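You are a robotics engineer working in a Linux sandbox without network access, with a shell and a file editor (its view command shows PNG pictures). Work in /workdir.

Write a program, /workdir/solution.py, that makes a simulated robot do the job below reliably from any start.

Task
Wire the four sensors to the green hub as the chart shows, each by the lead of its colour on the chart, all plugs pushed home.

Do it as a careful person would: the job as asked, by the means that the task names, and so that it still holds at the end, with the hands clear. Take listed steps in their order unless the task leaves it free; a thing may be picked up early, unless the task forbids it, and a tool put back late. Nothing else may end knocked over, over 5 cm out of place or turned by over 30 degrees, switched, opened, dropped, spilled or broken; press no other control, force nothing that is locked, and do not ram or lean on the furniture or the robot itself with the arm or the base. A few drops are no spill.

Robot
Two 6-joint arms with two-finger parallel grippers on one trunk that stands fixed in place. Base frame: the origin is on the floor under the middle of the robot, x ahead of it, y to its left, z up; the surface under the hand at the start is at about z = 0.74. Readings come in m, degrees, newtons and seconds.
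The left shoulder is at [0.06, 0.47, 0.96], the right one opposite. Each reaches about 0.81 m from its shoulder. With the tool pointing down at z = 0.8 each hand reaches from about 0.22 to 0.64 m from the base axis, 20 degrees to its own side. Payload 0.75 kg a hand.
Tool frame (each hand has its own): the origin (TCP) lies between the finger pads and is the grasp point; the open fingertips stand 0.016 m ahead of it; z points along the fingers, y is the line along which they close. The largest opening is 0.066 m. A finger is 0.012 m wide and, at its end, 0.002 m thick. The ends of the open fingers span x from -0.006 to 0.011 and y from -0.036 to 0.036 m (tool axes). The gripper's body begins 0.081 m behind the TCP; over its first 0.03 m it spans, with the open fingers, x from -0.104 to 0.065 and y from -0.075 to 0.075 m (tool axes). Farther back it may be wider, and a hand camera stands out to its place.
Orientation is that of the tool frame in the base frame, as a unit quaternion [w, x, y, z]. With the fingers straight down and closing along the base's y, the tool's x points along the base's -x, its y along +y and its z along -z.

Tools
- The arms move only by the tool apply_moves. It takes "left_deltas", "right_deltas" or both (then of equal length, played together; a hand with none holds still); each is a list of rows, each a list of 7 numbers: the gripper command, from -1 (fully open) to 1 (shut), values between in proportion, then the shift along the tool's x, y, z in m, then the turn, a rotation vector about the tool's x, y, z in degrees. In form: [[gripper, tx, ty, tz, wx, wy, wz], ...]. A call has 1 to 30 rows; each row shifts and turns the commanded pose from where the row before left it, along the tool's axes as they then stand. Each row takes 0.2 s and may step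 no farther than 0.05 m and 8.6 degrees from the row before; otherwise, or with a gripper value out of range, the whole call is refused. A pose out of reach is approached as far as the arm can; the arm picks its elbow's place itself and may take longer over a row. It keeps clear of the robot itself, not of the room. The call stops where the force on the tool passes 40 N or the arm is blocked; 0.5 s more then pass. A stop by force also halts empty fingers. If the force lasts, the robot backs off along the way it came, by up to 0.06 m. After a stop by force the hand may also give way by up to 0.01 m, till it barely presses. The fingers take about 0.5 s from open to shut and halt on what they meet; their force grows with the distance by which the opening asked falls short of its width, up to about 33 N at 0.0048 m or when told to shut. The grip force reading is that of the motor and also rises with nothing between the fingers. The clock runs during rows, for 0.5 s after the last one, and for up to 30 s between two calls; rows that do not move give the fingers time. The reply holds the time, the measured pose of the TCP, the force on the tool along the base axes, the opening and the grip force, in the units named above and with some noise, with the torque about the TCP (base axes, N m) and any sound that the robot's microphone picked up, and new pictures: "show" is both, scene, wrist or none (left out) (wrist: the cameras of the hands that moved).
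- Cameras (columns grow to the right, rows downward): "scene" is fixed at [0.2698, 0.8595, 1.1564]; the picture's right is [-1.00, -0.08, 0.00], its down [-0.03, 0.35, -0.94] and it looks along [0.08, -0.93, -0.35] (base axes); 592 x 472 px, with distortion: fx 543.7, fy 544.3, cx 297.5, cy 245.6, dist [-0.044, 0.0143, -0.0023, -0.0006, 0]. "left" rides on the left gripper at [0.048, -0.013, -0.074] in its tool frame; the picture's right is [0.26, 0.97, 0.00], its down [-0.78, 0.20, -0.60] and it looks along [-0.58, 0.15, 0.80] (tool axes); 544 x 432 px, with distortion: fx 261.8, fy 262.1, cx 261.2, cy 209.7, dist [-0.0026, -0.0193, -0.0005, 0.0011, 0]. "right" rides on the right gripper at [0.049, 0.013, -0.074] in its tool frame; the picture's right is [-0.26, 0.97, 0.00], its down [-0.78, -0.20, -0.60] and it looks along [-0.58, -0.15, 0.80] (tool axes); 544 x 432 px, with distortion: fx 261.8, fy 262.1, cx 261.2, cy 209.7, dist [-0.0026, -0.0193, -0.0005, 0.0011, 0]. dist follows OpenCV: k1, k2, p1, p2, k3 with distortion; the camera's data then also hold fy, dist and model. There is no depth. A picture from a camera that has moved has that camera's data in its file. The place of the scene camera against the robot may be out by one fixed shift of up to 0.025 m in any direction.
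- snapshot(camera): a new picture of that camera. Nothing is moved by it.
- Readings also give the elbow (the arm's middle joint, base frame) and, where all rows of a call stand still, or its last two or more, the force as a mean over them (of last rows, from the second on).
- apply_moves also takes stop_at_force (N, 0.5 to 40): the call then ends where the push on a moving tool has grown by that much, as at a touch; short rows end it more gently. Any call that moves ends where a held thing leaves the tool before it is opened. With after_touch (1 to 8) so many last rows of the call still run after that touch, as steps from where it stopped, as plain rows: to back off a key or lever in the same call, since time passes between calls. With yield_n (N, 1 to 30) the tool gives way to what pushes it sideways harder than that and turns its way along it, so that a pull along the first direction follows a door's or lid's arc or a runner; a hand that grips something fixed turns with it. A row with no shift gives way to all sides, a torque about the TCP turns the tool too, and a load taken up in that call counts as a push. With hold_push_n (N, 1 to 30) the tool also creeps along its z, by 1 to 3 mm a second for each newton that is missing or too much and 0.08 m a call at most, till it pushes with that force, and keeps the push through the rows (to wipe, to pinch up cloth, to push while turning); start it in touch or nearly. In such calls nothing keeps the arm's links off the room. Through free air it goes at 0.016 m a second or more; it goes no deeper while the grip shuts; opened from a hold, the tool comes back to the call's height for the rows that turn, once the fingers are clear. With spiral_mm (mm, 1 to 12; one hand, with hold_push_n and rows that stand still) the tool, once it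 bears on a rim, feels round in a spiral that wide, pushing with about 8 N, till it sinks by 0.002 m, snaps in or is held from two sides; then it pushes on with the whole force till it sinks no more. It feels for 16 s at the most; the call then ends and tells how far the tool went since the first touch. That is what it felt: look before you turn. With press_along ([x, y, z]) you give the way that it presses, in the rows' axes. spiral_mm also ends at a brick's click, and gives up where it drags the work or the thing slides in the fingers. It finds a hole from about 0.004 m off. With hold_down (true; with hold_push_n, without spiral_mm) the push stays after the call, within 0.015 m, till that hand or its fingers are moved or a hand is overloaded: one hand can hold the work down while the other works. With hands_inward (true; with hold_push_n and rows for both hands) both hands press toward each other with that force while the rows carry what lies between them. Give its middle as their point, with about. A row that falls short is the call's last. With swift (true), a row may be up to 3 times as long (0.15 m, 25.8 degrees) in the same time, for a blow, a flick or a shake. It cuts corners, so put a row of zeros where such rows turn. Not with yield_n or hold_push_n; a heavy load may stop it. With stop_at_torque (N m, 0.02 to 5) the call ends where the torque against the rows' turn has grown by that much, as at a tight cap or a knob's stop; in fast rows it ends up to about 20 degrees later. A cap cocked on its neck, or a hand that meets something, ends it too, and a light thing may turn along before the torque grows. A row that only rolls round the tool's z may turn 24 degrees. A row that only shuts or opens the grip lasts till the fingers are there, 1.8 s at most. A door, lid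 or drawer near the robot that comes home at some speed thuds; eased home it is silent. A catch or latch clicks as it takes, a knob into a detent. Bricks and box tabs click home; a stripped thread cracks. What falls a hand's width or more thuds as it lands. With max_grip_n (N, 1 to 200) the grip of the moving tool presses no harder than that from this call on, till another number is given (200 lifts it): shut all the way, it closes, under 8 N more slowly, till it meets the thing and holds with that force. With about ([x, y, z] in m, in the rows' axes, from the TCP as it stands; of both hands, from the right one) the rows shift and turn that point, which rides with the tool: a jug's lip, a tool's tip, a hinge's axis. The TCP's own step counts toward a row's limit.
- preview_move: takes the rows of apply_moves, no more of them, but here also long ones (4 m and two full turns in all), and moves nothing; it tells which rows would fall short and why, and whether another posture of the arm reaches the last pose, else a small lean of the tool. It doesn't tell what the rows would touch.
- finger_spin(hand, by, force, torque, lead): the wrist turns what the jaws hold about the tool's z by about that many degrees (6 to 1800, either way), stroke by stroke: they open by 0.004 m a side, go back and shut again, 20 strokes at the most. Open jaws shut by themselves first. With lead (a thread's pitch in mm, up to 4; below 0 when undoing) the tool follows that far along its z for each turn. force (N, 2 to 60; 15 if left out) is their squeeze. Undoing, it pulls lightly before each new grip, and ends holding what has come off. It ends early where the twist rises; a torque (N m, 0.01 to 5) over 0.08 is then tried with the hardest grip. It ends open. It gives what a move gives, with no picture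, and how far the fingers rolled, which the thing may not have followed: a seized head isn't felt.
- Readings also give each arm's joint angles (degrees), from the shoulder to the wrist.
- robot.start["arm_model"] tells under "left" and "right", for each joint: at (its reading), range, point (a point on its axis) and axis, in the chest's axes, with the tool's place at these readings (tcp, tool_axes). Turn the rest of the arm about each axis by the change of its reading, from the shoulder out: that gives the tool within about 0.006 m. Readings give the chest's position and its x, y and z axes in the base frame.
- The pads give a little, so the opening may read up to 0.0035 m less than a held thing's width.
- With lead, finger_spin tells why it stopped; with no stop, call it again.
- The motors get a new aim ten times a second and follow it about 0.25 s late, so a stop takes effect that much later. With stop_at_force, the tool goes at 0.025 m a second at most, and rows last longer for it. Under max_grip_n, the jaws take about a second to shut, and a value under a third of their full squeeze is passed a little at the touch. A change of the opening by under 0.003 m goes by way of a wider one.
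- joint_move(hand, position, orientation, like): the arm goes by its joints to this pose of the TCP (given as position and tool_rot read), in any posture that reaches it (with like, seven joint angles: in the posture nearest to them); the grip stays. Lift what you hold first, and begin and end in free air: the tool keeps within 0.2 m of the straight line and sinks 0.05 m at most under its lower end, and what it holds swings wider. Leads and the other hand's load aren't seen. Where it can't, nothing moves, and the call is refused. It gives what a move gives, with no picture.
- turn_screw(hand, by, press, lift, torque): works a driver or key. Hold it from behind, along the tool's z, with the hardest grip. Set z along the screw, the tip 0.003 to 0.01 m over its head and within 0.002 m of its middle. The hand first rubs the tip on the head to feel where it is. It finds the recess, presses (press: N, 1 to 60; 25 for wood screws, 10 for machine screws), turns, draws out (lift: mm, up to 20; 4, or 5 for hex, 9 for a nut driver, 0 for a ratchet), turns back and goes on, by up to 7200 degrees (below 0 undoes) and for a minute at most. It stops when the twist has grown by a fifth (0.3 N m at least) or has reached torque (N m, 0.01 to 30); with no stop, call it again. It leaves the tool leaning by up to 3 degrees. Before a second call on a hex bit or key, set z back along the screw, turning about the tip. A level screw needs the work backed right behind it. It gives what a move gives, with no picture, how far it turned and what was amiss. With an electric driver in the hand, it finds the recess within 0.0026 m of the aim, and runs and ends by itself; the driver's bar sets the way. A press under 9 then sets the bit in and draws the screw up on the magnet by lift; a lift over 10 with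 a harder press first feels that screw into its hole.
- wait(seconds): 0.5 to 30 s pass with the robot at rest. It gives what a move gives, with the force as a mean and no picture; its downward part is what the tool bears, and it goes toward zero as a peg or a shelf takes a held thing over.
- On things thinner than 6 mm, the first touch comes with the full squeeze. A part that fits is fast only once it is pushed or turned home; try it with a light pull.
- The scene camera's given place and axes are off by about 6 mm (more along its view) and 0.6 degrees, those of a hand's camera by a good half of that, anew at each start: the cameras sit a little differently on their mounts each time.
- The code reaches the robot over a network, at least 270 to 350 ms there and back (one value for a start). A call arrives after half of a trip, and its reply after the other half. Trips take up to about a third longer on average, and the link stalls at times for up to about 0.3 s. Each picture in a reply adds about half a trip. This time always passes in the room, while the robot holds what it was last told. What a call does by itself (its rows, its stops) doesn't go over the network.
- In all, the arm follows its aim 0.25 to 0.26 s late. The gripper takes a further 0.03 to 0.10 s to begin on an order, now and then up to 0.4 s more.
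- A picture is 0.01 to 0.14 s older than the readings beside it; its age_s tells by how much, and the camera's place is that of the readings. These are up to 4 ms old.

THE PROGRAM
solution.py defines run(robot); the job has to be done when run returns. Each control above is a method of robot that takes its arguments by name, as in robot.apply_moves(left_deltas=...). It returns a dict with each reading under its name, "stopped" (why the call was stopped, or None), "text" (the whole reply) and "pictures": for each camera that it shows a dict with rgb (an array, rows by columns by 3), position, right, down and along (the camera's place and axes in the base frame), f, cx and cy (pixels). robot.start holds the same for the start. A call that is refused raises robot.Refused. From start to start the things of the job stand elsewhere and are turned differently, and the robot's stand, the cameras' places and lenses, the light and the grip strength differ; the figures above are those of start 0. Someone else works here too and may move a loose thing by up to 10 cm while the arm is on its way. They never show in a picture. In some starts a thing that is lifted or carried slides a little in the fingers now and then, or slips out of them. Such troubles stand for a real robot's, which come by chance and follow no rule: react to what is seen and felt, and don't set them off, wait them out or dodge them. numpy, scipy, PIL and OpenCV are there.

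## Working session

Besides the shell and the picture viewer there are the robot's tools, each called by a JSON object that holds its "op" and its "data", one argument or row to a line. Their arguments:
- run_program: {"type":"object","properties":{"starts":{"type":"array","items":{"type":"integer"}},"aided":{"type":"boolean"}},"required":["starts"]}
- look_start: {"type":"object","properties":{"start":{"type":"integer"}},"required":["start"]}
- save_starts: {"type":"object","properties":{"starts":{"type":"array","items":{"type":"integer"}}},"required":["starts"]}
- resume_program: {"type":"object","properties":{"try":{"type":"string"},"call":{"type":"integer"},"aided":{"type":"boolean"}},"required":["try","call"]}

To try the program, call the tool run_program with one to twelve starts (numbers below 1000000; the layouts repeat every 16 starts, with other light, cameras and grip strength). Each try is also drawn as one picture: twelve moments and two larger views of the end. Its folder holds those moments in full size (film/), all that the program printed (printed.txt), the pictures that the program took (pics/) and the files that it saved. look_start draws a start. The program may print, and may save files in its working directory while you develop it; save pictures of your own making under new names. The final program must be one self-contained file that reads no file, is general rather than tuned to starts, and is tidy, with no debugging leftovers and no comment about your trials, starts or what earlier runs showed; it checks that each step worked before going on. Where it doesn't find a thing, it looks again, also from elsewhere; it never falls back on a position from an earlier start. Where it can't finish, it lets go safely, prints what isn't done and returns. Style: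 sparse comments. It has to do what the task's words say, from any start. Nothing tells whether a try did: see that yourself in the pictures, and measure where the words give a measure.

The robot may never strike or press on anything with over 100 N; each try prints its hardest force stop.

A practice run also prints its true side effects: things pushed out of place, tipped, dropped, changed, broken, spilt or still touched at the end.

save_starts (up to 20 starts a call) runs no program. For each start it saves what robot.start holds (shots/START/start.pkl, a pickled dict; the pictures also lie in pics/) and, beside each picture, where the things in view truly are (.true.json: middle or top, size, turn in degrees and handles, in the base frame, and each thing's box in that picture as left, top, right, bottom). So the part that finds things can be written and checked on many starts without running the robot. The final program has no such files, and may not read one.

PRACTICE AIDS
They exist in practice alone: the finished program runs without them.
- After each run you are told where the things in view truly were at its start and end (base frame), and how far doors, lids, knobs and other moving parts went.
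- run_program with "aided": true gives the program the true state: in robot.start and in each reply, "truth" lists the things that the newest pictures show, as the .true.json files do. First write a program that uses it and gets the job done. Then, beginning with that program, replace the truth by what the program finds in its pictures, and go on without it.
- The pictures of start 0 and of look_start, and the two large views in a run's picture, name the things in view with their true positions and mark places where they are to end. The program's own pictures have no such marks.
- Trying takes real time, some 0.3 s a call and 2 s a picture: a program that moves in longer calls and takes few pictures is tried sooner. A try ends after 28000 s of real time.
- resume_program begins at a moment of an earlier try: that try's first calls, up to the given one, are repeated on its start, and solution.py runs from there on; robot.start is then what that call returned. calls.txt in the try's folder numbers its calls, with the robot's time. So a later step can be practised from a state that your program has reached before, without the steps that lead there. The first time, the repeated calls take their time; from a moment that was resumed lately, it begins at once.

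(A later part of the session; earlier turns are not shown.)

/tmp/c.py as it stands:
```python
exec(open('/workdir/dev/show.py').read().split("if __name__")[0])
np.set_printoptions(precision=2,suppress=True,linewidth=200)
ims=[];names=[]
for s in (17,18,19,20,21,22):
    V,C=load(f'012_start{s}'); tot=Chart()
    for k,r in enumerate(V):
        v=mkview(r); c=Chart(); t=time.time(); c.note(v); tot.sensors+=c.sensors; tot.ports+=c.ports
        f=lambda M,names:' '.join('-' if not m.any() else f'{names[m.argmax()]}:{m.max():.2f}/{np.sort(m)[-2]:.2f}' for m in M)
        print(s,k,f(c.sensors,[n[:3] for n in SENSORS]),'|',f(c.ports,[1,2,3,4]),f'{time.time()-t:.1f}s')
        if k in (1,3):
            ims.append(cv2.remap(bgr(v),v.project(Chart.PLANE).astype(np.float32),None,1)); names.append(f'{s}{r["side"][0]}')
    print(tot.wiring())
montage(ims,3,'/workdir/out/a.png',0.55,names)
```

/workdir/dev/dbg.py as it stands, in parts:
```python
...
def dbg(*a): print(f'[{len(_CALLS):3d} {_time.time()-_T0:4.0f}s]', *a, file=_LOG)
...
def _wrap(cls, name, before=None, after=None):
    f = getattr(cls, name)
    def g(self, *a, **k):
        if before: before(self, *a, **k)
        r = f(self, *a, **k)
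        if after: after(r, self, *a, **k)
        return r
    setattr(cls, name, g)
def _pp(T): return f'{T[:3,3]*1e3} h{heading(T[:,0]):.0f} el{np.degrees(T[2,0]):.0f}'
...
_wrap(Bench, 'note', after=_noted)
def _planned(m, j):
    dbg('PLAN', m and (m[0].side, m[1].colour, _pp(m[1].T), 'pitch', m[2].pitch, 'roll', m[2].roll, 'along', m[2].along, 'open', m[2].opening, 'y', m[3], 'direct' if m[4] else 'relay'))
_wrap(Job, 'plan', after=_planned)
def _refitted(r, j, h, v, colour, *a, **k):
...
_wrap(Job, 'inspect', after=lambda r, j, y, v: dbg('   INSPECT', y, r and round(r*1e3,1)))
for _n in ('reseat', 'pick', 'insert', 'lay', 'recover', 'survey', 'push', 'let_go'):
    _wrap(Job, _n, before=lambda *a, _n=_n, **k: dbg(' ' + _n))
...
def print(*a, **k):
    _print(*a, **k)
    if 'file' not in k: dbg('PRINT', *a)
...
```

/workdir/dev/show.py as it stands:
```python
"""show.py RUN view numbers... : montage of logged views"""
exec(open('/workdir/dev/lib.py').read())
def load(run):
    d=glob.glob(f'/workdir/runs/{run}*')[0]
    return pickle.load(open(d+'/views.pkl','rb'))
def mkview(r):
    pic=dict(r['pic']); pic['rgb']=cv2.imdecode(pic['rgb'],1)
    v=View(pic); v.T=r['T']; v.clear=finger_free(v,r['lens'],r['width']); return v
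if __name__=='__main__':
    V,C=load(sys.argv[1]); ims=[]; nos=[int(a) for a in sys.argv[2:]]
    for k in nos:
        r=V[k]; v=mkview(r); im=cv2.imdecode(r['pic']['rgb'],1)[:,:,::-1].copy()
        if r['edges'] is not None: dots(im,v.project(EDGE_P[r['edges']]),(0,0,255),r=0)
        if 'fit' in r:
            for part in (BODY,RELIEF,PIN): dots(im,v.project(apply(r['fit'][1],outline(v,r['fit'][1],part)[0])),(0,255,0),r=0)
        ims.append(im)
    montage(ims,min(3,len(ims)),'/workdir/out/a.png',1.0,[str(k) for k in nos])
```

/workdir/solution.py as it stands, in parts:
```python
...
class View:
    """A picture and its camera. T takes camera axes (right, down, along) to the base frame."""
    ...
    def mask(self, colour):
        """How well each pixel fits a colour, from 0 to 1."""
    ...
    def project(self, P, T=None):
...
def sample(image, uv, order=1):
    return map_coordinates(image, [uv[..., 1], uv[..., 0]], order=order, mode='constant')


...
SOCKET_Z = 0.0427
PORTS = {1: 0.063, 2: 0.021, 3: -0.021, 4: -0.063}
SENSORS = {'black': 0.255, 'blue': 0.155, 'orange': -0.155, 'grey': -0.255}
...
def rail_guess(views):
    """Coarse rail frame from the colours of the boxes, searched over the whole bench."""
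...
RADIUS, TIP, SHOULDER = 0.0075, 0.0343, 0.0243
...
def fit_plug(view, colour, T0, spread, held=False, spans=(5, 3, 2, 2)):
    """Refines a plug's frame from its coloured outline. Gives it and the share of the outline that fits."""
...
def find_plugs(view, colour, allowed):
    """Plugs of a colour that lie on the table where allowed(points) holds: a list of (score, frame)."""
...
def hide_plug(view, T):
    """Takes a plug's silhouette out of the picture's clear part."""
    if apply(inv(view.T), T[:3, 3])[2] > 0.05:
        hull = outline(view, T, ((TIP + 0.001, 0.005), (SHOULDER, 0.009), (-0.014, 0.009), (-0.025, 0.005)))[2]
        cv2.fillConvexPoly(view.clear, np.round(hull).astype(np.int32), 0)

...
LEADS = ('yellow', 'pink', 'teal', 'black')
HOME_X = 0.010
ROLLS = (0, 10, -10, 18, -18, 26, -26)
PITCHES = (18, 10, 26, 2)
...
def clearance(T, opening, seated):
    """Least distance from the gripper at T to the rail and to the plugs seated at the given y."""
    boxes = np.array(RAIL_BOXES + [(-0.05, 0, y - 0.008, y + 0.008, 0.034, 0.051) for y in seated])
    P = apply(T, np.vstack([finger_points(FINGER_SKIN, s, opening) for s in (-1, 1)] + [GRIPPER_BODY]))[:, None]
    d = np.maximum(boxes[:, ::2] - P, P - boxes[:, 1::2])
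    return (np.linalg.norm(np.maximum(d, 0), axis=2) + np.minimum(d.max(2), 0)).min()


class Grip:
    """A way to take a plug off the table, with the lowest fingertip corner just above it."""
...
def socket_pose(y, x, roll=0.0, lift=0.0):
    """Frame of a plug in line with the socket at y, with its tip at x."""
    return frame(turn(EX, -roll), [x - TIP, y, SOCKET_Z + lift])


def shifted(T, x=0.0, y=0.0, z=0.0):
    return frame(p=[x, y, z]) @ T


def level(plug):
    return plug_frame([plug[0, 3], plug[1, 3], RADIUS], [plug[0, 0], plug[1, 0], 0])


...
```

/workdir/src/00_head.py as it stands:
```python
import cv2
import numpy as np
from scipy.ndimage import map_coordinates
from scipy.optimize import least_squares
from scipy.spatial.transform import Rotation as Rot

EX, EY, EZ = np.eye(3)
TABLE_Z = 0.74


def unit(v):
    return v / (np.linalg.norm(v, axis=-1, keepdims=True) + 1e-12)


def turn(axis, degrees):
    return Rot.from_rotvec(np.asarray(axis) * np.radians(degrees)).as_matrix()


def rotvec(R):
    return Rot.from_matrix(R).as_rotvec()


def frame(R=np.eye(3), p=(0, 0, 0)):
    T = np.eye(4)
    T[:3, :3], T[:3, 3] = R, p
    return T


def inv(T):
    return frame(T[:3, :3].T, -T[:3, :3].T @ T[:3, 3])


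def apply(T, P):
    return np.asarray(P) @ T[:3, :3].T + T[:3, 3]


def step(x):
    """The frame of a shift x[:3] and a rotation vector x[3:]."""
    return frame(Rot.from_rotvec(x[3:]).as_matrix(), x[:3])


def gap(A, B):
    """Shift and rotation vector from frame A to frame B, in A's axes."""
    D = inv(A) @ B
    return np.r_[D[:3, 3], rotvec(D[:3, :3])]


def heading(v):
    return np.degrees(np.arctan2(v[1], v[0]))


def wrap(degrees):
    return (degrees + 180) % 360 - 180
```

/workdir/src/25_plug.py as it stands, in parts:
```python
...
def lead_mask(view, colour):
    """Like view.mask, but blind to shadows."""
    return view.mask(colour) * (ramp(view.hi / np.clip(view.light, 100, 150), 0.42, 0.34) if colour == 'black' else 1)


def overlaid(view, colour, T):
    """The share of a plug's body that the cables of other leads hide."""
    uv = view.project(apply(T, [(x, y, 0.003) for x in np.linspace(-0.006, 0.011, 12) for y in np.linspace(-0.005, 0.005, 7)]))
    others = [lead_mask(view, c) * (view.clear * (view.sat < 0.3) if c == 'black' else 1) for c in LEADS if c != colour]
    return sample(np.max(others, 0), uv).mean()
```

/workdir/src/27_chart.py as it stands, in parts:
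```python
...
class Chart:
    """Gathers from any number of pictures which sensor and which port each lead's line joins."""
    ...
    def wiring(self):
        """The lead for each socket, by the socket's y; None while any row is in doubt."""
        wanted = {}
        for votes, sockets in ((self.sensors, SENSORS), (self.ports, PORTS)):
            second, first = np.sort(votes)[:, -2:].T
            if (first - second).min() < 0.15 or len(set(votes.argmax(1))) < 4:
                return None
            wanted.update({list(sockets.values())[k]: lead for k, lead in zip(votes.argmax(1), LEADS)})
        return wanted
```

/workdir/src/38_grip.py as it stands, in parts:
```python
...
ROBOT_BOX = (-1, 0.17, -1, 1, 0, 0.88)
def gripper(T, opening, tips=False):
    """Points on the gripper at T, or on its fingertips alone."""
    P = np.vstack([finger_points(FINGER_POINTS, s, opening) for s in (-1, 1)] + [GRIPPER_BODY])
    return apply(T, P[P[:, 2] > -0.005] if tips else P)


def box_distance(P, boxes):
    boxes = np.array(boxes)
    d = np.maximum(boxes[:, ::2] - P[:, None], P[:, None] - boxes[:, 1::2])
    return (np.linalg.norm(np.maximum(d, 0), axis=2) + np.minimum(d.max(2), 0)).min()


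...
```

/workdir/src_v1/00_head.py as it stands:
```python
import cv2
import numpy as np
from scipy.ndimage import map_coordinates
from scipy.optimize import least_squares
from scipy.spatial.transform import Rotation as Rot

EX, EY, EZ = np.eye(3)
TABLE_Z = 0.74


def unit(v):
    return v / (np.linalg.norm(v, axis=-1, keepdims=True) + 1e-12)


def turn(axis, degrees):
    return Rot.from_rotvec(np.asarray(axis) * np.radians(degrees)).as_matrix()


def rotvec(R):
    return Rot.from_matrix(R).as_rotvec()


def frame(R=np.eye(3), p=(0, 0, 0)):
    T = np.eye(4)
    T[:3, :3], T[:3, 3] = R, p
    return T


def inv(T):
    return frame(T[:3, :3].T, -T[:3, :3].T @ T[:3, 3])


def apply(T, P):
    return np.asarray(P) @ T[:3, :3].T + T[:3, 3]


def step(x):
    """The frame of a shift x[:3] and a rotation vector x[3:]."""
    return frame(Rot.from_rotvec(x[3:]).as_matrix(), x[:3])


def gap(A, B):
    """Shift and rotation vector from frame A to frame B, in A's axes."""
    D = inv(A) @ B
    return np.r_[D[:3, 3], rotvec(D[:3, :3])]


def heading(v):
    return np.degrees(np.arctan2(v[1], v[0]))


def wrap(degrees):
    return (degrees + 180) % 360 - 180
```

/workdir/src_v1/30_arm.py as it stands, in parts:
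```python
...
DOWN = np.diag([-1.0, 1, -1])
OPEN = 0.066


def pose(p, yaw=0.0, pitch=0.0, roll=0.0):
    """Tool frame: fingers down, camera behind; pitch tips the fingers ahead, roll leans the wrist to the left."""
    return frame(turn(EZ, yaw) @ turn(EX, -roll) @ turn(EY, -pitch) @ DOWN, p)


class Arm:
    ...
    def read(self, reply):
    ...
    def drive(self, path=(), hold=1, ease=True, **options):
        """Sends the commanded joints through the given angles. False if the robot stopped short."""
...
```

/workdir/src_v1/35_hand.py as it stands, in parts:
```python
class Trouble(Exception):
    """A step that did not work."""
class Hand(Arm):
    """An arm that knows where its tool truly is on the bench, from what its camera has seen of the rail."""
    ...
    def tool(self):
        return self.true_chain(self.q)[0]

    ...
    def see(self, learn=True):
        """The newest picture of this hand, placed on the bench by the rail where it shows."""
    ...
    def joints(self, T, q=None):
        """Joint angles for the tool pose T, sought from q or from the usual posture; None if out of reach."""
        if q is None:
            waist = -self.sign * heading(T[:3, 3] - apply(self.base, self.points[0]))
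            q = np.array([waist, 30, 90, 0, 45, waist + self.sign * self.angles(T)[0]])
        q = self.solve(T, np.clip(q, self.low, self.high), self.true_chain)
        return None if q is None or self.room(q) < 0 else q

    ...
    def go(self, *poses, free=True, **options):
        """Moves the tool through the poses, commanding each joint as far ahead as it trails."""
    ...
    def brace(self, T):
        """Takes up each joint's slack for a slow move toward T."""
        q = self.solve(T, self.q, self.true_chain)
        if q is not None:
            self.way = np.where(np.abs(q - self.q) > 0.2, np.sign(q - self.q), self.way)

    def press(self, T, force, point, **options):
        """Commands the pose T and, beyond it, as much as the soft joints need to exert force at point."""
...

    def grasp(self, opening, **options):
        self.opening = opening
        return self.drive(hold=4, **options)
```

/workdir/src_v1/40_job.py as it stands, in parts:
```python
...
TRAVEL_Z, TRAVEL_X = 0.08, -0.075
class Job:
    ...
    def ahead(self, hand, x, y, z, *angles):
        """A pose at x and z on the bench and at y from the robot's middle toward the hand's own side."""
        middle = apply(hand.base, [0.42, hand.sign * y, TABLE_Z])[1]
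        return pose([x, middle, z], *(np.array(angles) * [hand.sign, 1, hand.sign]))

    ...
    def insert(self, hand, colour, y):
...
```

View /workdir/out/a.png

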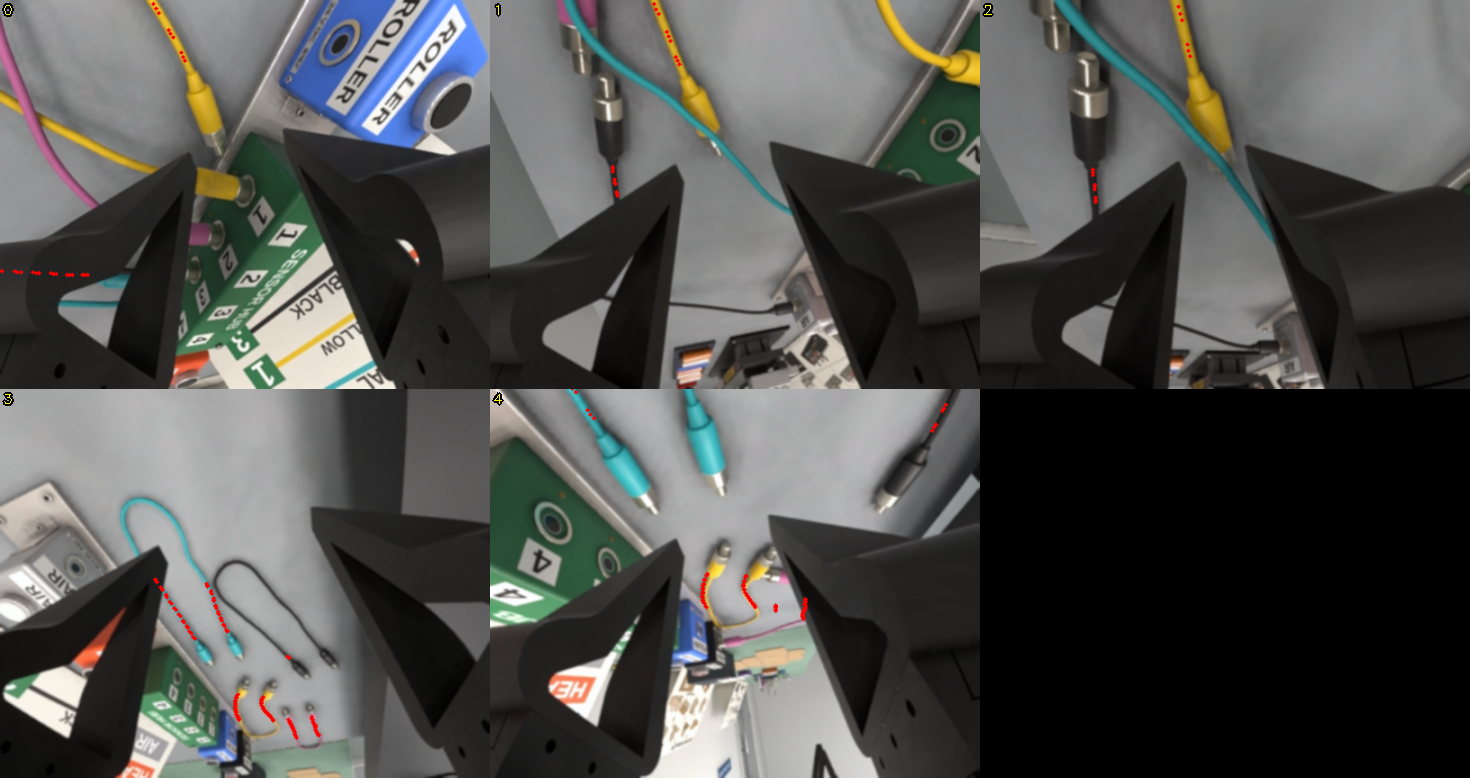

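```bash
cd /workdir; cat > src/39_bench.py <<'E'

# ---------------------------------------------------------------- what lies on the bench

class Plug:
    def __init__(self, colour, T, score, view):
        self.colour, self.T, self.view = colour, T, view
        self.fails = self.tugs = 0
        self.range = np.linalg.norm(T[:3, 3] - view.T[:3, 3])
        self.trust = score - self.range

    def distance(self, other):
        return np.linalg.norm(self.T[:2, 3] - other.T[:2, 3])


class Bench:
    """What the cameras have shown of the loose plugs and of the cables round them."""

    CELL, CORNER, SHAPE = 0.002, np.array([-0.40, -0.46]), (200, 460)

    def __init__(self):
        self.loose = {colour: [] for colour in LEADS}
        self.seated = {}
        rows, cols = np.indices(self.SHAPE)
        self.cells = np.dstack([self.CORNER[0] + rows * self.CELL, self.CORNER[1] + cols * self.CELL,
                                np.full(self.SHAPE, 0.003)])
        self.maps = {name: np.zeros(self.SHAPE, np.float32) for name in (*LEADS, 'any')}

    def missing(self, colour):
        return 2 - list(self.seated.values()).count(colour)

    def note(self, view, colours=LEADS):
        """Takes in a picture: the plugs in it, and the absence of those that it should show."""
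        for y in self.seated:
            hide_plug(view, socket_pose(y, HOME_X))

        def plain(P, reach):
            depth = apply(inv(view.T), P)[..., 2]
            return (depth > 0.04) & (depth < reach) & (sample(view.clear, view.project(P), 0) > 0)

        def allowed(P):
            return (P[:, 0] > -0.38) & (P[:, 0] < -0.008) & (np.abs(P[:, 1]) < 0.5) & plain(P, 0.4)

        for colour in colours:
            if not self.missing(colour):
                self.loose[colour] = []
                continue
            found = [Plug(colour, T, score, view) for score, T in find_plugs(view, colour, allowed) if score > 1.35]
            kept = []
            for old in self.loose[colour]:
                twin = min(found, key=old.distance, default=None)
                if twin and old.distance(twin) < 0.016:
                    twin.fails, twin.tugs = old.fails, old.tugs
                    if old.trust > twin.trust and twin.range > 0.22:
                        twin.T, twin.trust = old.T, old.trust
                    continue
                old.trust -= 0.45 * plain(apply(old.T, np.outer([-0.03, 0, 0.03], EX)), 0.28).all()
                if old.trust > 0.7:
                    kept.append(old)
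            self.loose[colour] = sorted(found + kept, key=lambda p: -p.trust)[:self.missing(colour) + 1]
        shown = plain(self.cells, 0.25)
        uv = view.project(self.cells[shown])
        for colour in LEADS:
            self.maps[colour][shown] = sample(view.mask(colour), uv)
        self.maps['any'][shown] = sample(np.max([lead_mask(view, colour) for colour in LEADS], 0), uv)

    def plugs(self):
        return [p for colour in LEADS for p in self.loose[colour][:self.missing(colour)]]

    def forget(self, plug, doubt=False):
        """Drops a plug from memory; with doubt, the other end of its lead may have moved too."""
        self.loose[plug.colour] = [p for p in self.loose[plug.colour] if p.distance(plug) > 0.01]
        for p in self.loose[plug.colour] if doubt else ():
            p.trust = min(p.trust, 1.1)

    def clutter(self, P, colour='any'):
        """How much of the table at these points is covered by leads."""
        return float(sample(self.maps[colour], (P[:, 1::-1] - self.CORNER[::-1]) / self.CELL).mean())

    def crowding(self, P, but=None):
        """Least distance from these points to the surface of another loose plug."""
        gaps = [1.0]
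        for other in self.plugs():
            if other is not but:
                Q = apply(inv(other.T), P)
                gaps.append(np.hypot(Q[:, 0] - np.clip(Q[:, 0], -0.012, 0.026), np.hypot(Q[:, 1], Q[:, 2])).min() - RADIUS)
        return min(gaps)

    def trace(self, plug):
        """Frames on the cable behind a plug, 12 mm apart, with x toward the plug."""
        T, frames = level(plug.T) @ frame(p=[-0.018, 0, CABLE - RADIUS]), []
        probes = [(x, y, 0) for x in (0, -0.004, -0.008, -0.012) for y in (-0.001, 0.001)]
        for i in range(30):
            steps = [(T @ frame(turn(EZ, bend)) @ frame(p=[-0.004, aside, 0]), abs(bend) / 200 + abs(aside) * 30)
                     for bend in range(-20, 21, 5) for aside in ((0, -0.001, 0.001) if i else np.arange(-5, 6) / 1000)]
            scores = [self.clutter(apply(S, probes), plug.colour) - cost for S, cost in steps]
            if max(scores) < 0.3:
                break
            T = steps[np.argmax(scores)][0]
            if i % 3 == 2:
                frames.append(T)
        return frames

E
rm src/40_job.py
cat > src/40_plan.py <<'E'

# ---------------------------------------------------------------- choosing the next move

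@dataclass
class Move:
    """'connect' puts the plug into the socket at y; 'relay' and 'tug' bring it to where it can be taken for that."""
    kind: str
    plug: Plug
    y: float
    hand: Hand = None
    grip: Grip = None


class Planner:
    """Weighs grips, sockets and resting places; every choice comes as a tuple with its cost first."""

    NONE = (np.inf, None)

    def __init__(self, hands, bench):
        self.hands, self.bench = hands, bench
        self.misses, self.doubts = Counter(), Counter()
        self.dice = np.random.default_rng(0)

    def whim(self, plug):
        """A random cost that grows with the troubles a lead has given, so that other ways get tried."""
        return self.dice.random() * (plug.fails + 0.3 * self.doubts[plug.colour])

    def strain(self, hand, poses, opening, socket=None):
        """Cost of some poses of the gripper by how near they come to obstacles and to the arm's limits."""
        seated = [y for y in self.bench.seated if y != socket]
        free = min(min(clearance(T, opening, seated), box_distance(gripper(inv(hand.base) @ T, opening), [ROBOT_BOX]))
                   for T in poses)
        if free < 0.002:
            return np.inf
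        q, room, elbow = None, 90, 90
        for T in poses:
            q = hand.joints(T, q)
            if q is None:
                return np.inf
            room, elbow = min(room, hand.room(q)), min(elbow, q[2])
        return max(0.008 - free, 0) * 300 + max(6 - room, 0) / 3 + (socket is not None) * max(65 - elbow, 0) / 6

    def finger_room(self, thing, grip, plug=None):
        """Cost of a grip by what lies where the fingers have to go."""
        beside = apply(thing, [(grip.along + x, s * y, 0) for x in np.linspace(-0.008, 0.008, 5) for s in (-1, 1)
                               for y in np.linspace(thing[2, 3] + 0.004, grip.opening / 2 + 0.003, 3)])
        tips = gripper(grip.tool(thing), grip.opening, tips=True)
        return max(0.003 - self.bench.crowding(tips, plug), 0) * 800 + 12 * self.bench.clutter(beside)

    def best_grip(self, hand, plug, pitch, kind):
        best, lying = self.NONE, level(plug.T)
        alongs = [a for a in (0, 0.004, -0.004, 0.008) if kind == 'relay' or a <= pitch / 2000]
        for roll in ROLLS:
            cost = abs(roll) / 10 + self.whim(plug)
            if Grip(pitch, roll).depth < (0.0023 if kind == 'relay' else 0.0035) or cost > best[0]:
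                continue
            grips = [Grip(pitch, roll, along, opening) for along in alongs for opening in (0.028, 0.024, 0.02)]
            for extra, grip in cheapest((self.finger_room(lying, g, plug) + abs(g.along) * 100
                                         + (0.028 - g.opening) * (80 - 4 * abs(roll)), g) for g in grips)[:3]:
                if cost + extra < best[0]:
                    T = grip.tool(lying)
                    best = least(best, (cost + extra + self.strain(hand, [T, shifted(T, z=0.05)], grip.opening), grip))
        return best

    def best_roll(self, hand, y, held):
        """The roll of the hand round a plug that it pushes into the socket at y."""
        best = self.NONE
        for roll in ROLLS:
            if abs(roll) / 14 < best[0]:
                poses = [socket_pose(y, x, roll) @ inv(held) for x in (HOME_X + 0.002, -0.045)]
                best = least(best, (abs(roll) / 14 + self.strain(hand, poses, 0.024, y), roll))
        return best

    def seats(self, y):
        """The hands and pitches with which a plug can be pushed into the socket at y."""
        ways = cheapest((self.best_roll(hand, y, Grip(pitch, 0).held)[0] + abs(pitch - 16) / 20
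                         + self.misses[y, hand, pitch], hand, pitch) for hand in self.hands for pitch in PITCHES)
        return [(cost - ways[0][0], hand, pitch) for cost, hand, pitch in ways]

    def best_spot(self, hand, plug, held, y, seats):
        """Where to lay a plug down so that it can be taken from there to the socket at y."""
        anchors = [s for s, colour in self.bench.seated.items() if colour == plug.colour]
        area = [(a, b, 0) for a in np.linspace(-0.02, 0.035, 12) for b in np.linspace(-0.018, 0.018, 9)]
        spots = []
        for x in np.arange(-0.10, -0.22, -0.025):
            for side in np.arange(-0.15, 0.151, 0.025):
                p = hand.ahead(x, side, RADIUS)[:3, 3]
                if apply(inv(hand.base), p)[0] < 0.29 or any(np.hypot(x + 0.05, p[1] - s) > 0.3 for s in anchors):
                    continue
                for yaw in (0, 25, -25, 50, -50):
                    P = apply(T := frame(turn(EZ, yaw), p), area)
                    spots.append((12 * self.bench.clutter(P) + 150 * max(0.015 - self.bench.crowding(P, plug), 0)
                                  + abs(yaw) / 80 + 3 * abs(p[1] - y) + 8 * abs(x + 0.14), T))
        best = self.NONE
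        for cost, T in cheapest(spots):
            if cost < best[0] and (cost := cost + self.strain(hand, [T @ inv(held)], 0.03)) < best[0]:
                taking = [self.strain(taker, [Grip(pitch, 0).tool(T)], 0.028) + seat for seat, taker, pitch in seats]
                best = least(best, (cost + min(taking, default=0), T))
        return best

    def best_tug(self, plug, hands):
        """A hand, its pose on the cable behind a plug, and a pull that brings the plug into the open."""
        best, p = (np.inf, None, None, None), plug.T[:3, 3]
        inward = (hands[0].ahead(-0.14, 0, RADIUS)[:3, 3] - p) * [1, 0.3, 0]
        for k, place in enumerate(self.bench.trace(plug)):
            back = unit((place[:3, 3] - p) * [1, 1, 0])
            pull = 0.06 * unit(back + inward / max(0.08, np.linalg.norm(inward)) + 0.4 * plug.tugs * self.dice.normal(size=3) * [1, 1, 0])
            for pitch, flip in product((10, 24, -8), (0, 180)):
                grip, thing = Grip(pitch, 0, opening=0.024, radius=CABLE), place @ frame(turn(EZ, flip))
                cost = 0.2 * k + abs(pitch - 10) / 25 + self.finger_room(thing, grip) + self.dice.random() * plug.tugs
                T = grip.tool(thing)
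                for hand in hands if cost < best[0] else ():
                    strain = self.strain(hand, [T, shifted(T, z=0.05), shifted(T, *pull)], grip.opening)
                    best = least(best, (cost + strain, hand, T, pull))
        return best

    def next_move(self, wanted, active):
        sockets = {y: self.seats(y) for y in wanted if y not in self.bench.seated}
        moves = []
        for plug in self.bench.plugs():
            grip_for = cache(lambda hand, pitch, kind: self.best_grip(hand, plug, pitch, kind))
            for y, seats in sockets.items():
                if wanted[y] != plug.colour or not seats:
                    continue
                # Plugs near the rail go first and the hub last: its plugs and their arches bar the way to the table.
                order = (8 * (y in PORTS.values()) - 15 * max(plug.T[0, 3] + 0.12, 0)
                         + 3 * sum(p is not plug and p.T[0, 3] > -0.1 and abs(p.T[1, 3] - y) < 0.06 for p in self.bench.plugs()))
                ways = [('connect', *way) for way in seats] + list(product(['relay'], [3.5], self.hands, (10, 26, 2, -12)))
                for kind, extra, hand, pitch in ways:
                    cost, grip = grip_for(hand, pitch, kind)
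                    moves.append((order + cost + extra + 2.5 * plug.fails + 0.3 * (hand is not active),
                                  Move(kind, plug, y, hand, grip)))
                moves.append((order + 7 + 4 * plug.tugs, Move('tug', plug, y)))
        for _, move in cheapest(moves):
            if move.kind == 'tug':
                move.hand = self.best_tug(move.plug, self.hands)[1]
            elif move.kind == 'relay' and self.best_spot(move.hand, move.plug, move.grip.held, move.y, sockets[move.y])[1] is None:
                continue
            if move.hand and move.plug.tugs < 4:
                return move
        return None


def cheapest(choices):
    return sorted((c for c in choices if c[0] < np.inf), key=lambda c: c[0])


def least(*choices):
    return min(choices, key=lambda c: c[0])

E
cat > src/45_job.py <<'E'

# ---------------------------------------------------------------- the job

# Places to look from: x, y and z as in Hand.ahead, then yaw, pitch and roll.
SURVEY = ((-0.15, 0.06, 0.18, 0, 25, 0), (-0.09, 0.10, 0.10, 0, 22, 20), (-0.14, 0.06, 0.11, 25, 5, 0),
          (-0.13, 0.16, 0.11, -70, 15, 0), (-0.16, 0.32, 0.14, -85, 0, 0))
PLUG_WIDTHS, CABLE_WIDTHS = (0.011, 0.0158), (0.0022, 0.007)


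class Job:
    def __init__(self, robot):
        self.robot = robot
        rail = rail_guess([View(pic) for pic in robot.start['pictures'].values()])
        self.hands = [Hand(robot, side, rail) for side in ('left', 'right')]
        self.bench, self.chart = Bench(), Chart()
        self.planner = Planner(self.hands, self.bench)
        self.wanted, self.active, self.checked = None, None, set()

    # Looking

    def use(self, hand):
        if self.active is not hand:
            self.hands[hand is self.hands[0]].park()
            self.active = hand

    def look(self, hand, T):
        hand.travel(T, show='wrist')
        view = hand.see()
        self.bench.note(view)
        if not self.wanted:
            self.chart.note(view)
        return view

    def survey(self, hand, stray=0):
        """Looks the table over; with stray, from other places than before and only till every plug is found."""
        self.use(hand)
        hand.opening = OPEN
        for place in SURVEY:
            T = hand.ahead(*(place + stray * self.planner.dice.uniform(-1, 1, 6) * [0.04, 0.06, 0.01, 35, 12, 10]))
            if self.planner.strain(hand, [T], OPEN) < np.inf:
                self.look(hand, T)

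    def read_chart(self):
        for side, pitch in ((0.04, 50), (0.15, 50), (-0.06, 42), (0.1, 34)):
            for hand in (self.active, self.hands[self.active is self.hands[0]]):
                self.wanted = self.chart.wiring()
                T = pose([-0.13, side * hand.sign, 0.23], 0, pitch)
                if not self.wanted and hand.joints(T) is not None:
                    self.use(hand)
                    self.look(hand, T)
        self.wanted = self.chart.wiring()

    def find_again(self, plug, view):
        """The plug as the newest picture shows it."""
        fresh = [p for p in self.bench.loose[plug.colour] if p.view is view and p.distance(plug) < 0.03
                 and p.T[:3, 0] @ plug.T[:3, 0] > 0.7]
        if not fresh:
            self.bench.forget(plug)
            raise Trouble(f'the {plug.colour} plug is no longer where it was seen')
        return min(fresh, key=plug.distance)

    def refit(self, hand, view, colour, loose=False):
        """Measures where the plug sits in the fingers."""
        spread = (0.003, 0.001, 0.002, 1e-4, 0.1, 0.015) if loose else (0.002, 0.0007, 0.0008, 1e-4, 0.06, 0.012)
        T0 = hand.tool() @ hand.held
        fits = [fit_plug(view, colour, T0, s, held=True) for s in (spread, (0.002, 0.0007, 0.0004, 1e-4, 0.008, 0.012))]
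        if max(share for _, share in fits) < 0.8:
            fits += [fit_plug(view, colour, T0 @ step([x, 0, 0, 0, a, 0]), spread, held=True)
                     for x in (-0.008, -0.004, 0, 0.004, 0.008) for a in (-0.25, 0, 0.25)]
        merits = [share - 0.015 * max(np.degrees(abs(gap(T0, T)[4])) - 3, 0) for T, share in fits]
        merits[0] += 0.03
        T, share = fits[np.argmax(merits)]
        if share < 0.6 or not hand.spans(PLUG_WIDTHS):
            raise Trouble(f'the {colour} plug does not sit well in the fingers')
        hand.held = inv(hand.tool()) @ T

    # Handling

    def dive(self, hand, T):
        """Goes down to just above T with the fingers shut, so that no arched cable gets between them."""
        hand.grasp(0.002, hold=2)
        hand.go(shifted(T, z=0.021))
        hand.grasp(0.028, show='wrist')
        return hand.see()

    def pick(self, move):
        hand, colour = move.hand, move.plug.colour
        hand.opening = 0.04
        move.plug.fails += 1
        move.plug = self.find_again(move.plug, self.look(hand, shifted(move.grip.tool(level(move.plug.T)), z=0.065)))
        grip = self.planner.best_grip(hand, move.plug, move.grip.pitch, move.kind)[1]
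        if grip is None:
            raise Trouble(f'the {colour} plug cannot be gripped where it lies now')
        T = grip.tool(level(move.plug.T))
        view = self.dive(hand, T)
        for _ in range(3):
            self.bench.note(view, [colour])
            move.plug = self.find_again(move.plug, view)
            T, before = grip.tool(level(move.plug.T)), T
            if np.linalg.norm(T[:3, 3] - before[:3, 3]) < 0.006:
                break
            hand.go(shifted(T, z=0.021), show='wrist')
            view = hand.see()
        hand.opening = grip.opening
        hand.go(shifted(T, z=0.011))
        hand.go(T, free=False)
        hand.grasp(0)
        if not hand.spans(PLUG_WIDTHS):
            raise Trouble(f'the fingers did not close on the {colour} plug alone')
        along = (inv(hand.tool() @ grip.held) @ move.plug.T)[0, 3]
        hand.held = grip.held @ frame(p=[along, 0, 0])
        hand.go(shifted(hand.tool(), z=0.015), shifted(T, x=min(-0.055 - T[0, 3], 0), z=0.05), show='wrist')
        view = hand.see()
        if overlaid(view, colour, hand.tool() @ hand.held) > 0.06:
            move.plug.fails += 2
            hand.go(shifted(T, z=0.015))
            hand.go(T, free=False)
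            hand.let_go()
            raise Trouble(f'a cable lies across the {colour} plug')
        self.bench.forget(move.plug, doubt=True)
        self.refit(hand, view, colour, loose=True)

    def lay(self, move):
        """Puts the held plug down where it can be taken up again."""
        hand = move.hand
        spot = self.planner.best_spot(hand, move.plug, hand.held, move.y, self.planner.seats(move.y))[1]
        if spot is None:
            spot = level(hand.tool() @ hand.held)
            spot[0, 3] = min(spot[0, 3], -0.11)
        T = spot @ inv(hand.held)
        T = shifted(T, z=max(0.001 - gripper(T, hand.width)[:, 2].min(), 0.0005))
        hand.travel(shifted(T, z=0.015))
        hand.go(T, free=False)
        hand.let_go()

    def relay(self, move):
        self.pick(move)
        self.lay(move)
        self.step_back(move.hand)

    def tug(self, move):
        """Draws a plug out by its cable from under other things or from where no hand can take it."""
        hand, plug = move.hand, move.plug
        hand.opening = 0.04
        plug.tugs += 1
        self.look(hand, shifted(self.tug_pose(hand, plug)[0], z=0.075))
        plug = min(self.bench.loose[plug.colour], key=plug.distance, default=plug)
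        T, pull = self.tug_pose(hand, plug)
        self.bench.note(self.dive(hand, T), [])
        aside = max(np.arange(-8, 9) / 1000, key=lambda y: self.bench.clutter(
            apply(T, [(x, y + v, 0.016) for x in (-0.004, 0.004, 0.012) for v in (-0.002, 0, 0.002)]), plug.colour) - abs(y))
        T = T @ frame(p=[0, aside, 0])
        hand.opening = 0.024
        hand.go(shifted(T, z=0.011))
        hand.go(T, free=False)
        hand.grasp(0.001)
        if not hand.spans(CABLE_WIDTHS):
            raise Trouble(f'the fingers did not close on the {plug.colour} cable alone')
        self.bench.forget(plug, doubt=True)
        hand.go(shifted(T, z=0.005), shifted(T, *pull[:2], 0.005), shifted(T, *pull[:2], 0.002), free=False)
        hand.let_go(0.02)
        self.step_back(hand)

    def tug_pose(self, hand, plug):
        _, _, T, pull = self.planner.best_tug(plug, [hand])
        if T is None:
            raise Trouble(f'the {plug.colour} cable cannot be gripped')
        return T, pull

    def step_back(self, hand):
        hand.opening = 0.05
        self.look(hand, shifted(hand.tool(), z=max(0.09 - hand.tool()[2, 3], 0)))

    def connect(self, move):
        hand, colour, y = move.hand, move.plug.colour, move.y
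        self.pick(move)
        self.planner.misses[y, hand, move.grip.pitch] += 1
        roll = self.planner.best_roll(hand, y, hand.held)[1]
        if roll is None:
            raise Trouble(f'the {colour} plug cannot reach its socket as it is held')

        def aim(x):
            return socket_pose(y, x, roll) @ inv(hand.held)

        hand.travel(aim(-0.044), show='wrist')
        for _ in range(3):
            self.refit(hand, hand.see(), colour, loose=True)
            hand.go(aim(-0.033))
            hand.go(aim(-0.024), show='wrist')
            self.refit(hand, hand.see(), colour)
            if clearance(aim(HOME_X), hand.width, self.bench.seated) < 0.001:
                raise Trouble(f'the {colour} plug has slid too far in the fingers')
            if self.push(hand, colour, y, aim(-0.024), (-0.021, -0.018, -0.015, -0.012, -0.009, -0.0065, -0.004, -0.002)):
                self.bench.seated[y] = colour
                hand.let_go(0.024)
                return self.check(y)
            if not hand.spans(PLUG_WIDTHS):
                raise Trouble(f'the {colour} plug has slipped out of the fingers')
            hand.go(aim(-0.044), show='wrist')
        raise Trouble(f'the {colour} plug does not go into its socket')

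    def push(self, hand, colour, y, T, stations=()):
        """Steers the pin to the socket and presses harder step by step till it snaps in. False if it doesn't."""
        socket, trim = np.array([0, y, SOCKET_Z]), np.zeros(3)

        def tip():
            return apply(hand.tool() @ hand.held, TIP * EX) - socket

        def advance(x, force, **options):
            p = socket + x * EX + trim - T[:3, :3] @ apply(hand.held, TIP * EX)
            return hand.press(frame(T[:3, :3], p), force * EX, socket, **options)

        hand.brace(shifted(hand.tool(), x=0.02))
        for x in stations:
            looking = x in (-0.015, -0.004)
            if not advance(x, 0, hold=int(looking), show='wrist' if looking else 'none'):
                return False
            if looking:
                self.refit(hand, hand.see(), colour)
            trim -= 0.5 * (tip() - x * EX)
        if stations and np.hypot(*tip()[1:]) > 0.002:
            return False
        force, hand.heard = 1.0, ''
        while 'snap' not in hand.heard:
            depth = tip()[0]
            if force > 24 or (force > 8 and depth < 0.0025):
                return False
            if not advance(min(depth + 0.004, HOME_X + 0.001), force, hold=0) and 'snap' not in hand.heard:
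                return False
            force += np.clip((37 - np.linalg.norm(hand.force)) / 2.5, 1, 3.5)
        hand.press(hand.tool(), 2 * EX, socket, hold=0)
        return True

    # Checking

    def inspect(self, y, view):
        """How far the plug in the socket at y stands out from home; None if the picture shows none there."""
        fits = [fit_plug(view, self.wanted[y], socket_pose(y, HOME_X - out), (0.003, 0.0005, 0.0005, 1e-4, 0.02, 0.02))
                for out in (0, 0.005, 0.01)]
        T, share = max(fits, key=lambda f: f[1])
        return HOME_X - TIP - T[0, 3] if share > 0.45 else None

    def check(self, y):
        """Looks at the plug in the socket at y, from up to three places, and pushes it home if it stands out."""
        T, out = pose([-0.075, y, 0.09], 0, 18), None
        hand = self.active if self.planner.strain(self.active, [T], 0.05) < 1 else self.hands[y < 0]
        self.use(hand)
        hand.opening = 0.05
        for aside in (0, 0.025, -0.025):
            hand.travel(shifted(T, y=aside), show='wrist')
            view = hand.see()
            out = self.inspect(y, view) if view.anchored else None
            self.bench.note(view)
            if out is not None:
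                break
        if out is None:
            del self.bench.seated[y]
            raise Trouble(f'the {self.wanted[y]} plug is not in its socket')
        if out > 0.002:
            self.reseat(y, out)
        else:
            self.checked.add(y)

    def reseat(self, y, out):
        seats = self.planner.seats(y)
        if not seats:
            raise Trouble(f'the {self.wanted[y]} plug stands out of its socket and cannot be gripped')
        _, hand, pitch = seats[0]
        self.planner.misses[y, hand, pitch] += 1
        held, plug = Grip(pitch, 0).held, socket_pose(y, HOME_X - out)
        T = socket_pose(y, HOME_X - out, self.planner.best_roll(hand, y, held)[1]) @ inv(held)
        self.use(hand)
        hand.opening = 0.026
        hand.travel(T @ frame(p=[0, 0, -0.035]), show='wrist')
        hand.see()
        for back in (0.018, 0.008, 0):
            hand.go(T @ frame(p=[0, 0, -back]), free=back > 0)
        hand.grasp(0)
        hand.held = inv(hand.tool()) @ plug
        try:
            self.push(hand, self.wanted[y], y, hand.tool())
        finally:
            hand.let_go(0.024)

    # The whole

    def recover(self, move):
        """Gets the working hand empty and clear of the bench."""
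        hand = self.active
        if move and hand.held is not None and hand.width > 0.008:
            with self.guard():
                if apply(hand.tool() @ hand.held, TIP * EX)[0] > -0.01 and hand.tool()[2, 3] > 0.035:
                    hand.go(shifted(hand.tool(), x=-0.03), free=False)
                self.lay(move)
        with self.guard():
            if hand.held is not None or hand.tool()[2, 3] < 0.03:
                hand.let_go()
        with self.guard():
            self.step_back(hand)

    @contextmanager
    def guard(self, then=lambda: None):
        try:
            yield
        except (Trouble, self.robot.Refused) as trouble:
            print(trouble)
            then()

    def wire(self):
        searches = 0
        for _ in range(70):
            if len(self.checked) == len(self.wanted) or searches > 8:
                return
            move = self.planner.next_move(self.wanted, self.active)
            with self.guard(lambda: self.recover(move)):
                if move:
                    self.checked = set()
                    self.planner.doubts[move.plug.colour] += 1
                    self.use(move.hand)
                    getattr(self, move.kind)(move)
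                    self.planner.doubts[move.plug.colour] -= move.kind == 'connect'
                elif len(self.bench.seated) == len(self.wanted):
                    self.check(max(set(self.wanted) - self.checked, key=lambda y: y * self.active.sign))
                else:
                    searches += 1
                    self.survey(self.hands[searches % 2], stray=searches > 2)

    def run(self):
        for hand in self.hands:
            with self.guard():
                self.survey(hand)
        with self.guard():
            self.read_chart()
        if self.wanted:
            self.wire()
        for hand in sorted(self.hands, key=lambda h: h is not self.active):
            with self.guard():
                hand.park()
        self.report()

    def report(self):
        if not self.wanted:
            return print('Not done: the chart could not be read, so nothing was wired.')
        names = {**{y: f'hub port {n}' for n, y in PORTS.items()}, **{y: f'the {c} sensor' for c, y in SENSORS.items()}}
        for y, colour in self.wanted.items():
            if y not in self.bench.seated:
                print(f'Not done: the {colour} lead is not plugged into {names[y]}.')
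            elif y not in self.checked and len(self.bench.seated) == len(self.wanted):
                print(f'Not done: the {colour} plug in {names[y]} was not seen to be home.')
        if len(self.checked) == len(self.wanted):
            print('All eight plugs are home.')


def run(robot):
    Job(robot).run()
E
python - <<'E'
p='/workdir/src/35_hand.py'; s=open(p).read()
s=s.replace("""    def grasp(self, opening, **options):
        self.opening = opening
        return self.drive(hold=4, **options)
""","""    def ahead(self, x, y, z, yaw=0, pitch=0, roll=0):
        \"\"\"A pose at x and z on the bench and at y from the robot's middle toward this hand's side.\"\"\"
        return pose([x, apply(self.base, [0.42, self.sign * y, TABLE_Z])[1], z], self.sign * yaw, pitch, self.sign * roll)

    def travel(self, T, **options):
        \"\"\"Goes to T over the plugs and in front of the rail.\"\"\"
        ends = []
        for P in (self.tool(), T):
            up = shifted(P, z=max(TRAVEL_Z - P[2, 3], 0))
            ends.append([up, shifted(up, x=min(TRAVEL_X - P[0, 3], 0))])
        self.go(*ends[0], *ends[1][::-1], T, **options)

    def park(self):
        self.travel(self.base @ pose([0.3, self.sign * 0.37, 0.98]), hold=0, ease=False, free=False)

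    def grasp(self, opening, hold=4, **options):
        self.opening = opening
        self.drive(hold=hold, **options)

    def spans(self, widths):
        return widths[0] < self.width < widths[1]

    def let_go(self, opening=0.03):
        self.grasp(opening)
        self.held = None
        self.go(self.tool() @ frame(p=[0, 0, -0.03]), free=False, hold=0, ease=False)
""")
open(p,'w').write(s)
p='/workdir/src/30_arm.py'; s=open(p).read()
s=s.replace("OPEN = 0.066\n","OPEN = 0.066\nTRAVEL_Z, TRAVEL_X = 0.08, -0.075\n")
open(p,'w').write(s)
p='/workdir/src/00_head.py'; s=open(p).read()
s='''from collections import Counter
from contextlib import contextmanager
from dataclasses import dataclass
from functools import cache
from itertools import product

'''+s
open(p,'w').write(s)
p='/workdir/dev/dbg.py'; s=open(p).read()
s=s.replace("""def _planned(m, j):
    dbg('PLAN', m and (m[0].side, m[1].colour, _pp(m[1].T), 'pitch', m[2].pitch, 'roll', m[2].roll, 'along', m[2].along, 'open', m[2].opening, 'y', m[3], 'direct' if m[4] else 'relay'))
_wrap(Job, 'plan', after=_planned)""","""def _planned(m, j, *a):
    g = m and m.grip
    dbg('PLAN', m and f"{m.kind} {m.hand.side[0]} {m.plug.colour} {m.plug.T[0,3]*1e3:.0f},{m.plug.T[1,3]*1e3:.0f} h{heading(m.plug.T[:,0]):.0f} f{m.plug.fails} y{m.y*1e3:.0f}", f'p{g.pitch} r{g.roll} a{g.along*1e3:.0f} o{g.opening*1e3:.0f}' if g else '')
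_wrap(Planner, 'next_move', after=_planned)
_wrap(Hand, 'grasp', after=lambda r, h, *a, **k: dbg('   grasp', a[0], 'w', round(h.width*1e3,1)))""")
s=s.replace("('reseat', 'pick', 'insert', 'lay', 'recover', 'survey', 'push', 'let_go')","('reseat', 'pick', 'lay', 'recover', 'survey', 'push', 'read_chart')")
open(p,'w').write(s)
E
python --version; dev/build.sh dev/dbg.py; python -m pyflakes solution.py 2>/dev/null | head; cd /tmp && python -c "
import sys; sys.path.insert(0,'/workdir'); import solution"; python /tmp/c.py | grep -vE "^[0-9]"
```

```text
Python 3.13.15
None
{-0.155: 'yellow', 0.255: 'pink', 0.155: 'teal', -0.255: 'black', 0.063: 'yellow', 0.021: 'pink', -0.063: 'teal', -0.021: 'black'}
{-0.155: 'yellow', 0.255: 'pink', 0.155: 'teal', -0.255: 'black', 0.063: 'yellow', 0.021: 'pink', -0.063: 'teal', -0.021: 'black'}
None
None
None
```

```bash
cd /workdir; python /tmp/c.py | grep -E "^2[12]"
```

```text
21 0 - - - - | - - - - 0.7s
21 1 ora:0.67/0.02 - blu:0.74/0.04 gre:0.76/0.00 | 1:0.97/0.45 2:0.89/0.52 4:0.90/0.06 - 0.7s
21 2 ora:0.73/0.01 bla:0.85/0.00 blu:0.79/0.02 gre:0.70/0.00 | - - - - 0.7s
21 3 ora:0.66/0.00 - blu:0.75/0.01 - | 1:0.96/0.49 - 4:0.84/0.11 - 0.8s
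22 0 - bla:0.79/0.00 blu:0.73/0.03 - | - - - - 0.7s
22 1 ora:0.70/0.01 - blu:0.75/0.03 - | - 2:0.93/0.51 4:0.90/0.05 - 0.8s
22 2 ora:0.72/0.00 bla:0.82/0.00 blu:0.77/0.02 - | 1:0.93/0.46 2:0.86/0.54 4:0.88/0.08 - 0.9s
22 3 ora:0.68/0.00 bla:0.81/0.00 blu:0.74/0.01 - | 1:0.97/0.48 - 4:0.89/0.03 3:0.90/0.55 0.7s
```

```bash
cd /workdir; python - <<'E'
p='src/27_chart.py'; s=open(p).read()
s=s.replace("""            second, first = np.sort(votes)[:, -2:].T
            if (first - second).min() < 0.15 or len(set(votes.argmax(1))) < 4:
                return None
            wanted.update({list(sockets.values())[k]: lead for k, lead in zip(votes.argmax(1), LEADS)})
""","""            (second, _), (first, order) = sorted((votes[range(4), p].sum(), p) for p in permutations(range(4)))[-2:]
            if first - second < 0.35:
                return None
            wanted.update({list(sockets.values())[k]: lead for k, lead in zip(order, LEADS)})
""")
open(p,'w').write(s)
E
sed -i 's/from itertools import product/from itertools import permutations, product/' src/00_head.py; python /tmp/c.py | grep -vE "^[0-9]" | cut -c1-40; dev/build.sh dev/dbg.py
```

```text
{-0.155: 'yellow', 0.255: 'pink', 0.155:
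{-0.155: 'yellow', 0.255: 'pink', 0.155:
{-0.155: 'yellow', 0.255: 'pink', 0.155:
None
{-0.155: 'yellow', 0.255: 'pink', 0.155:
{-0.155: 'yellow', 0.255: 'pink', 0.155:
```

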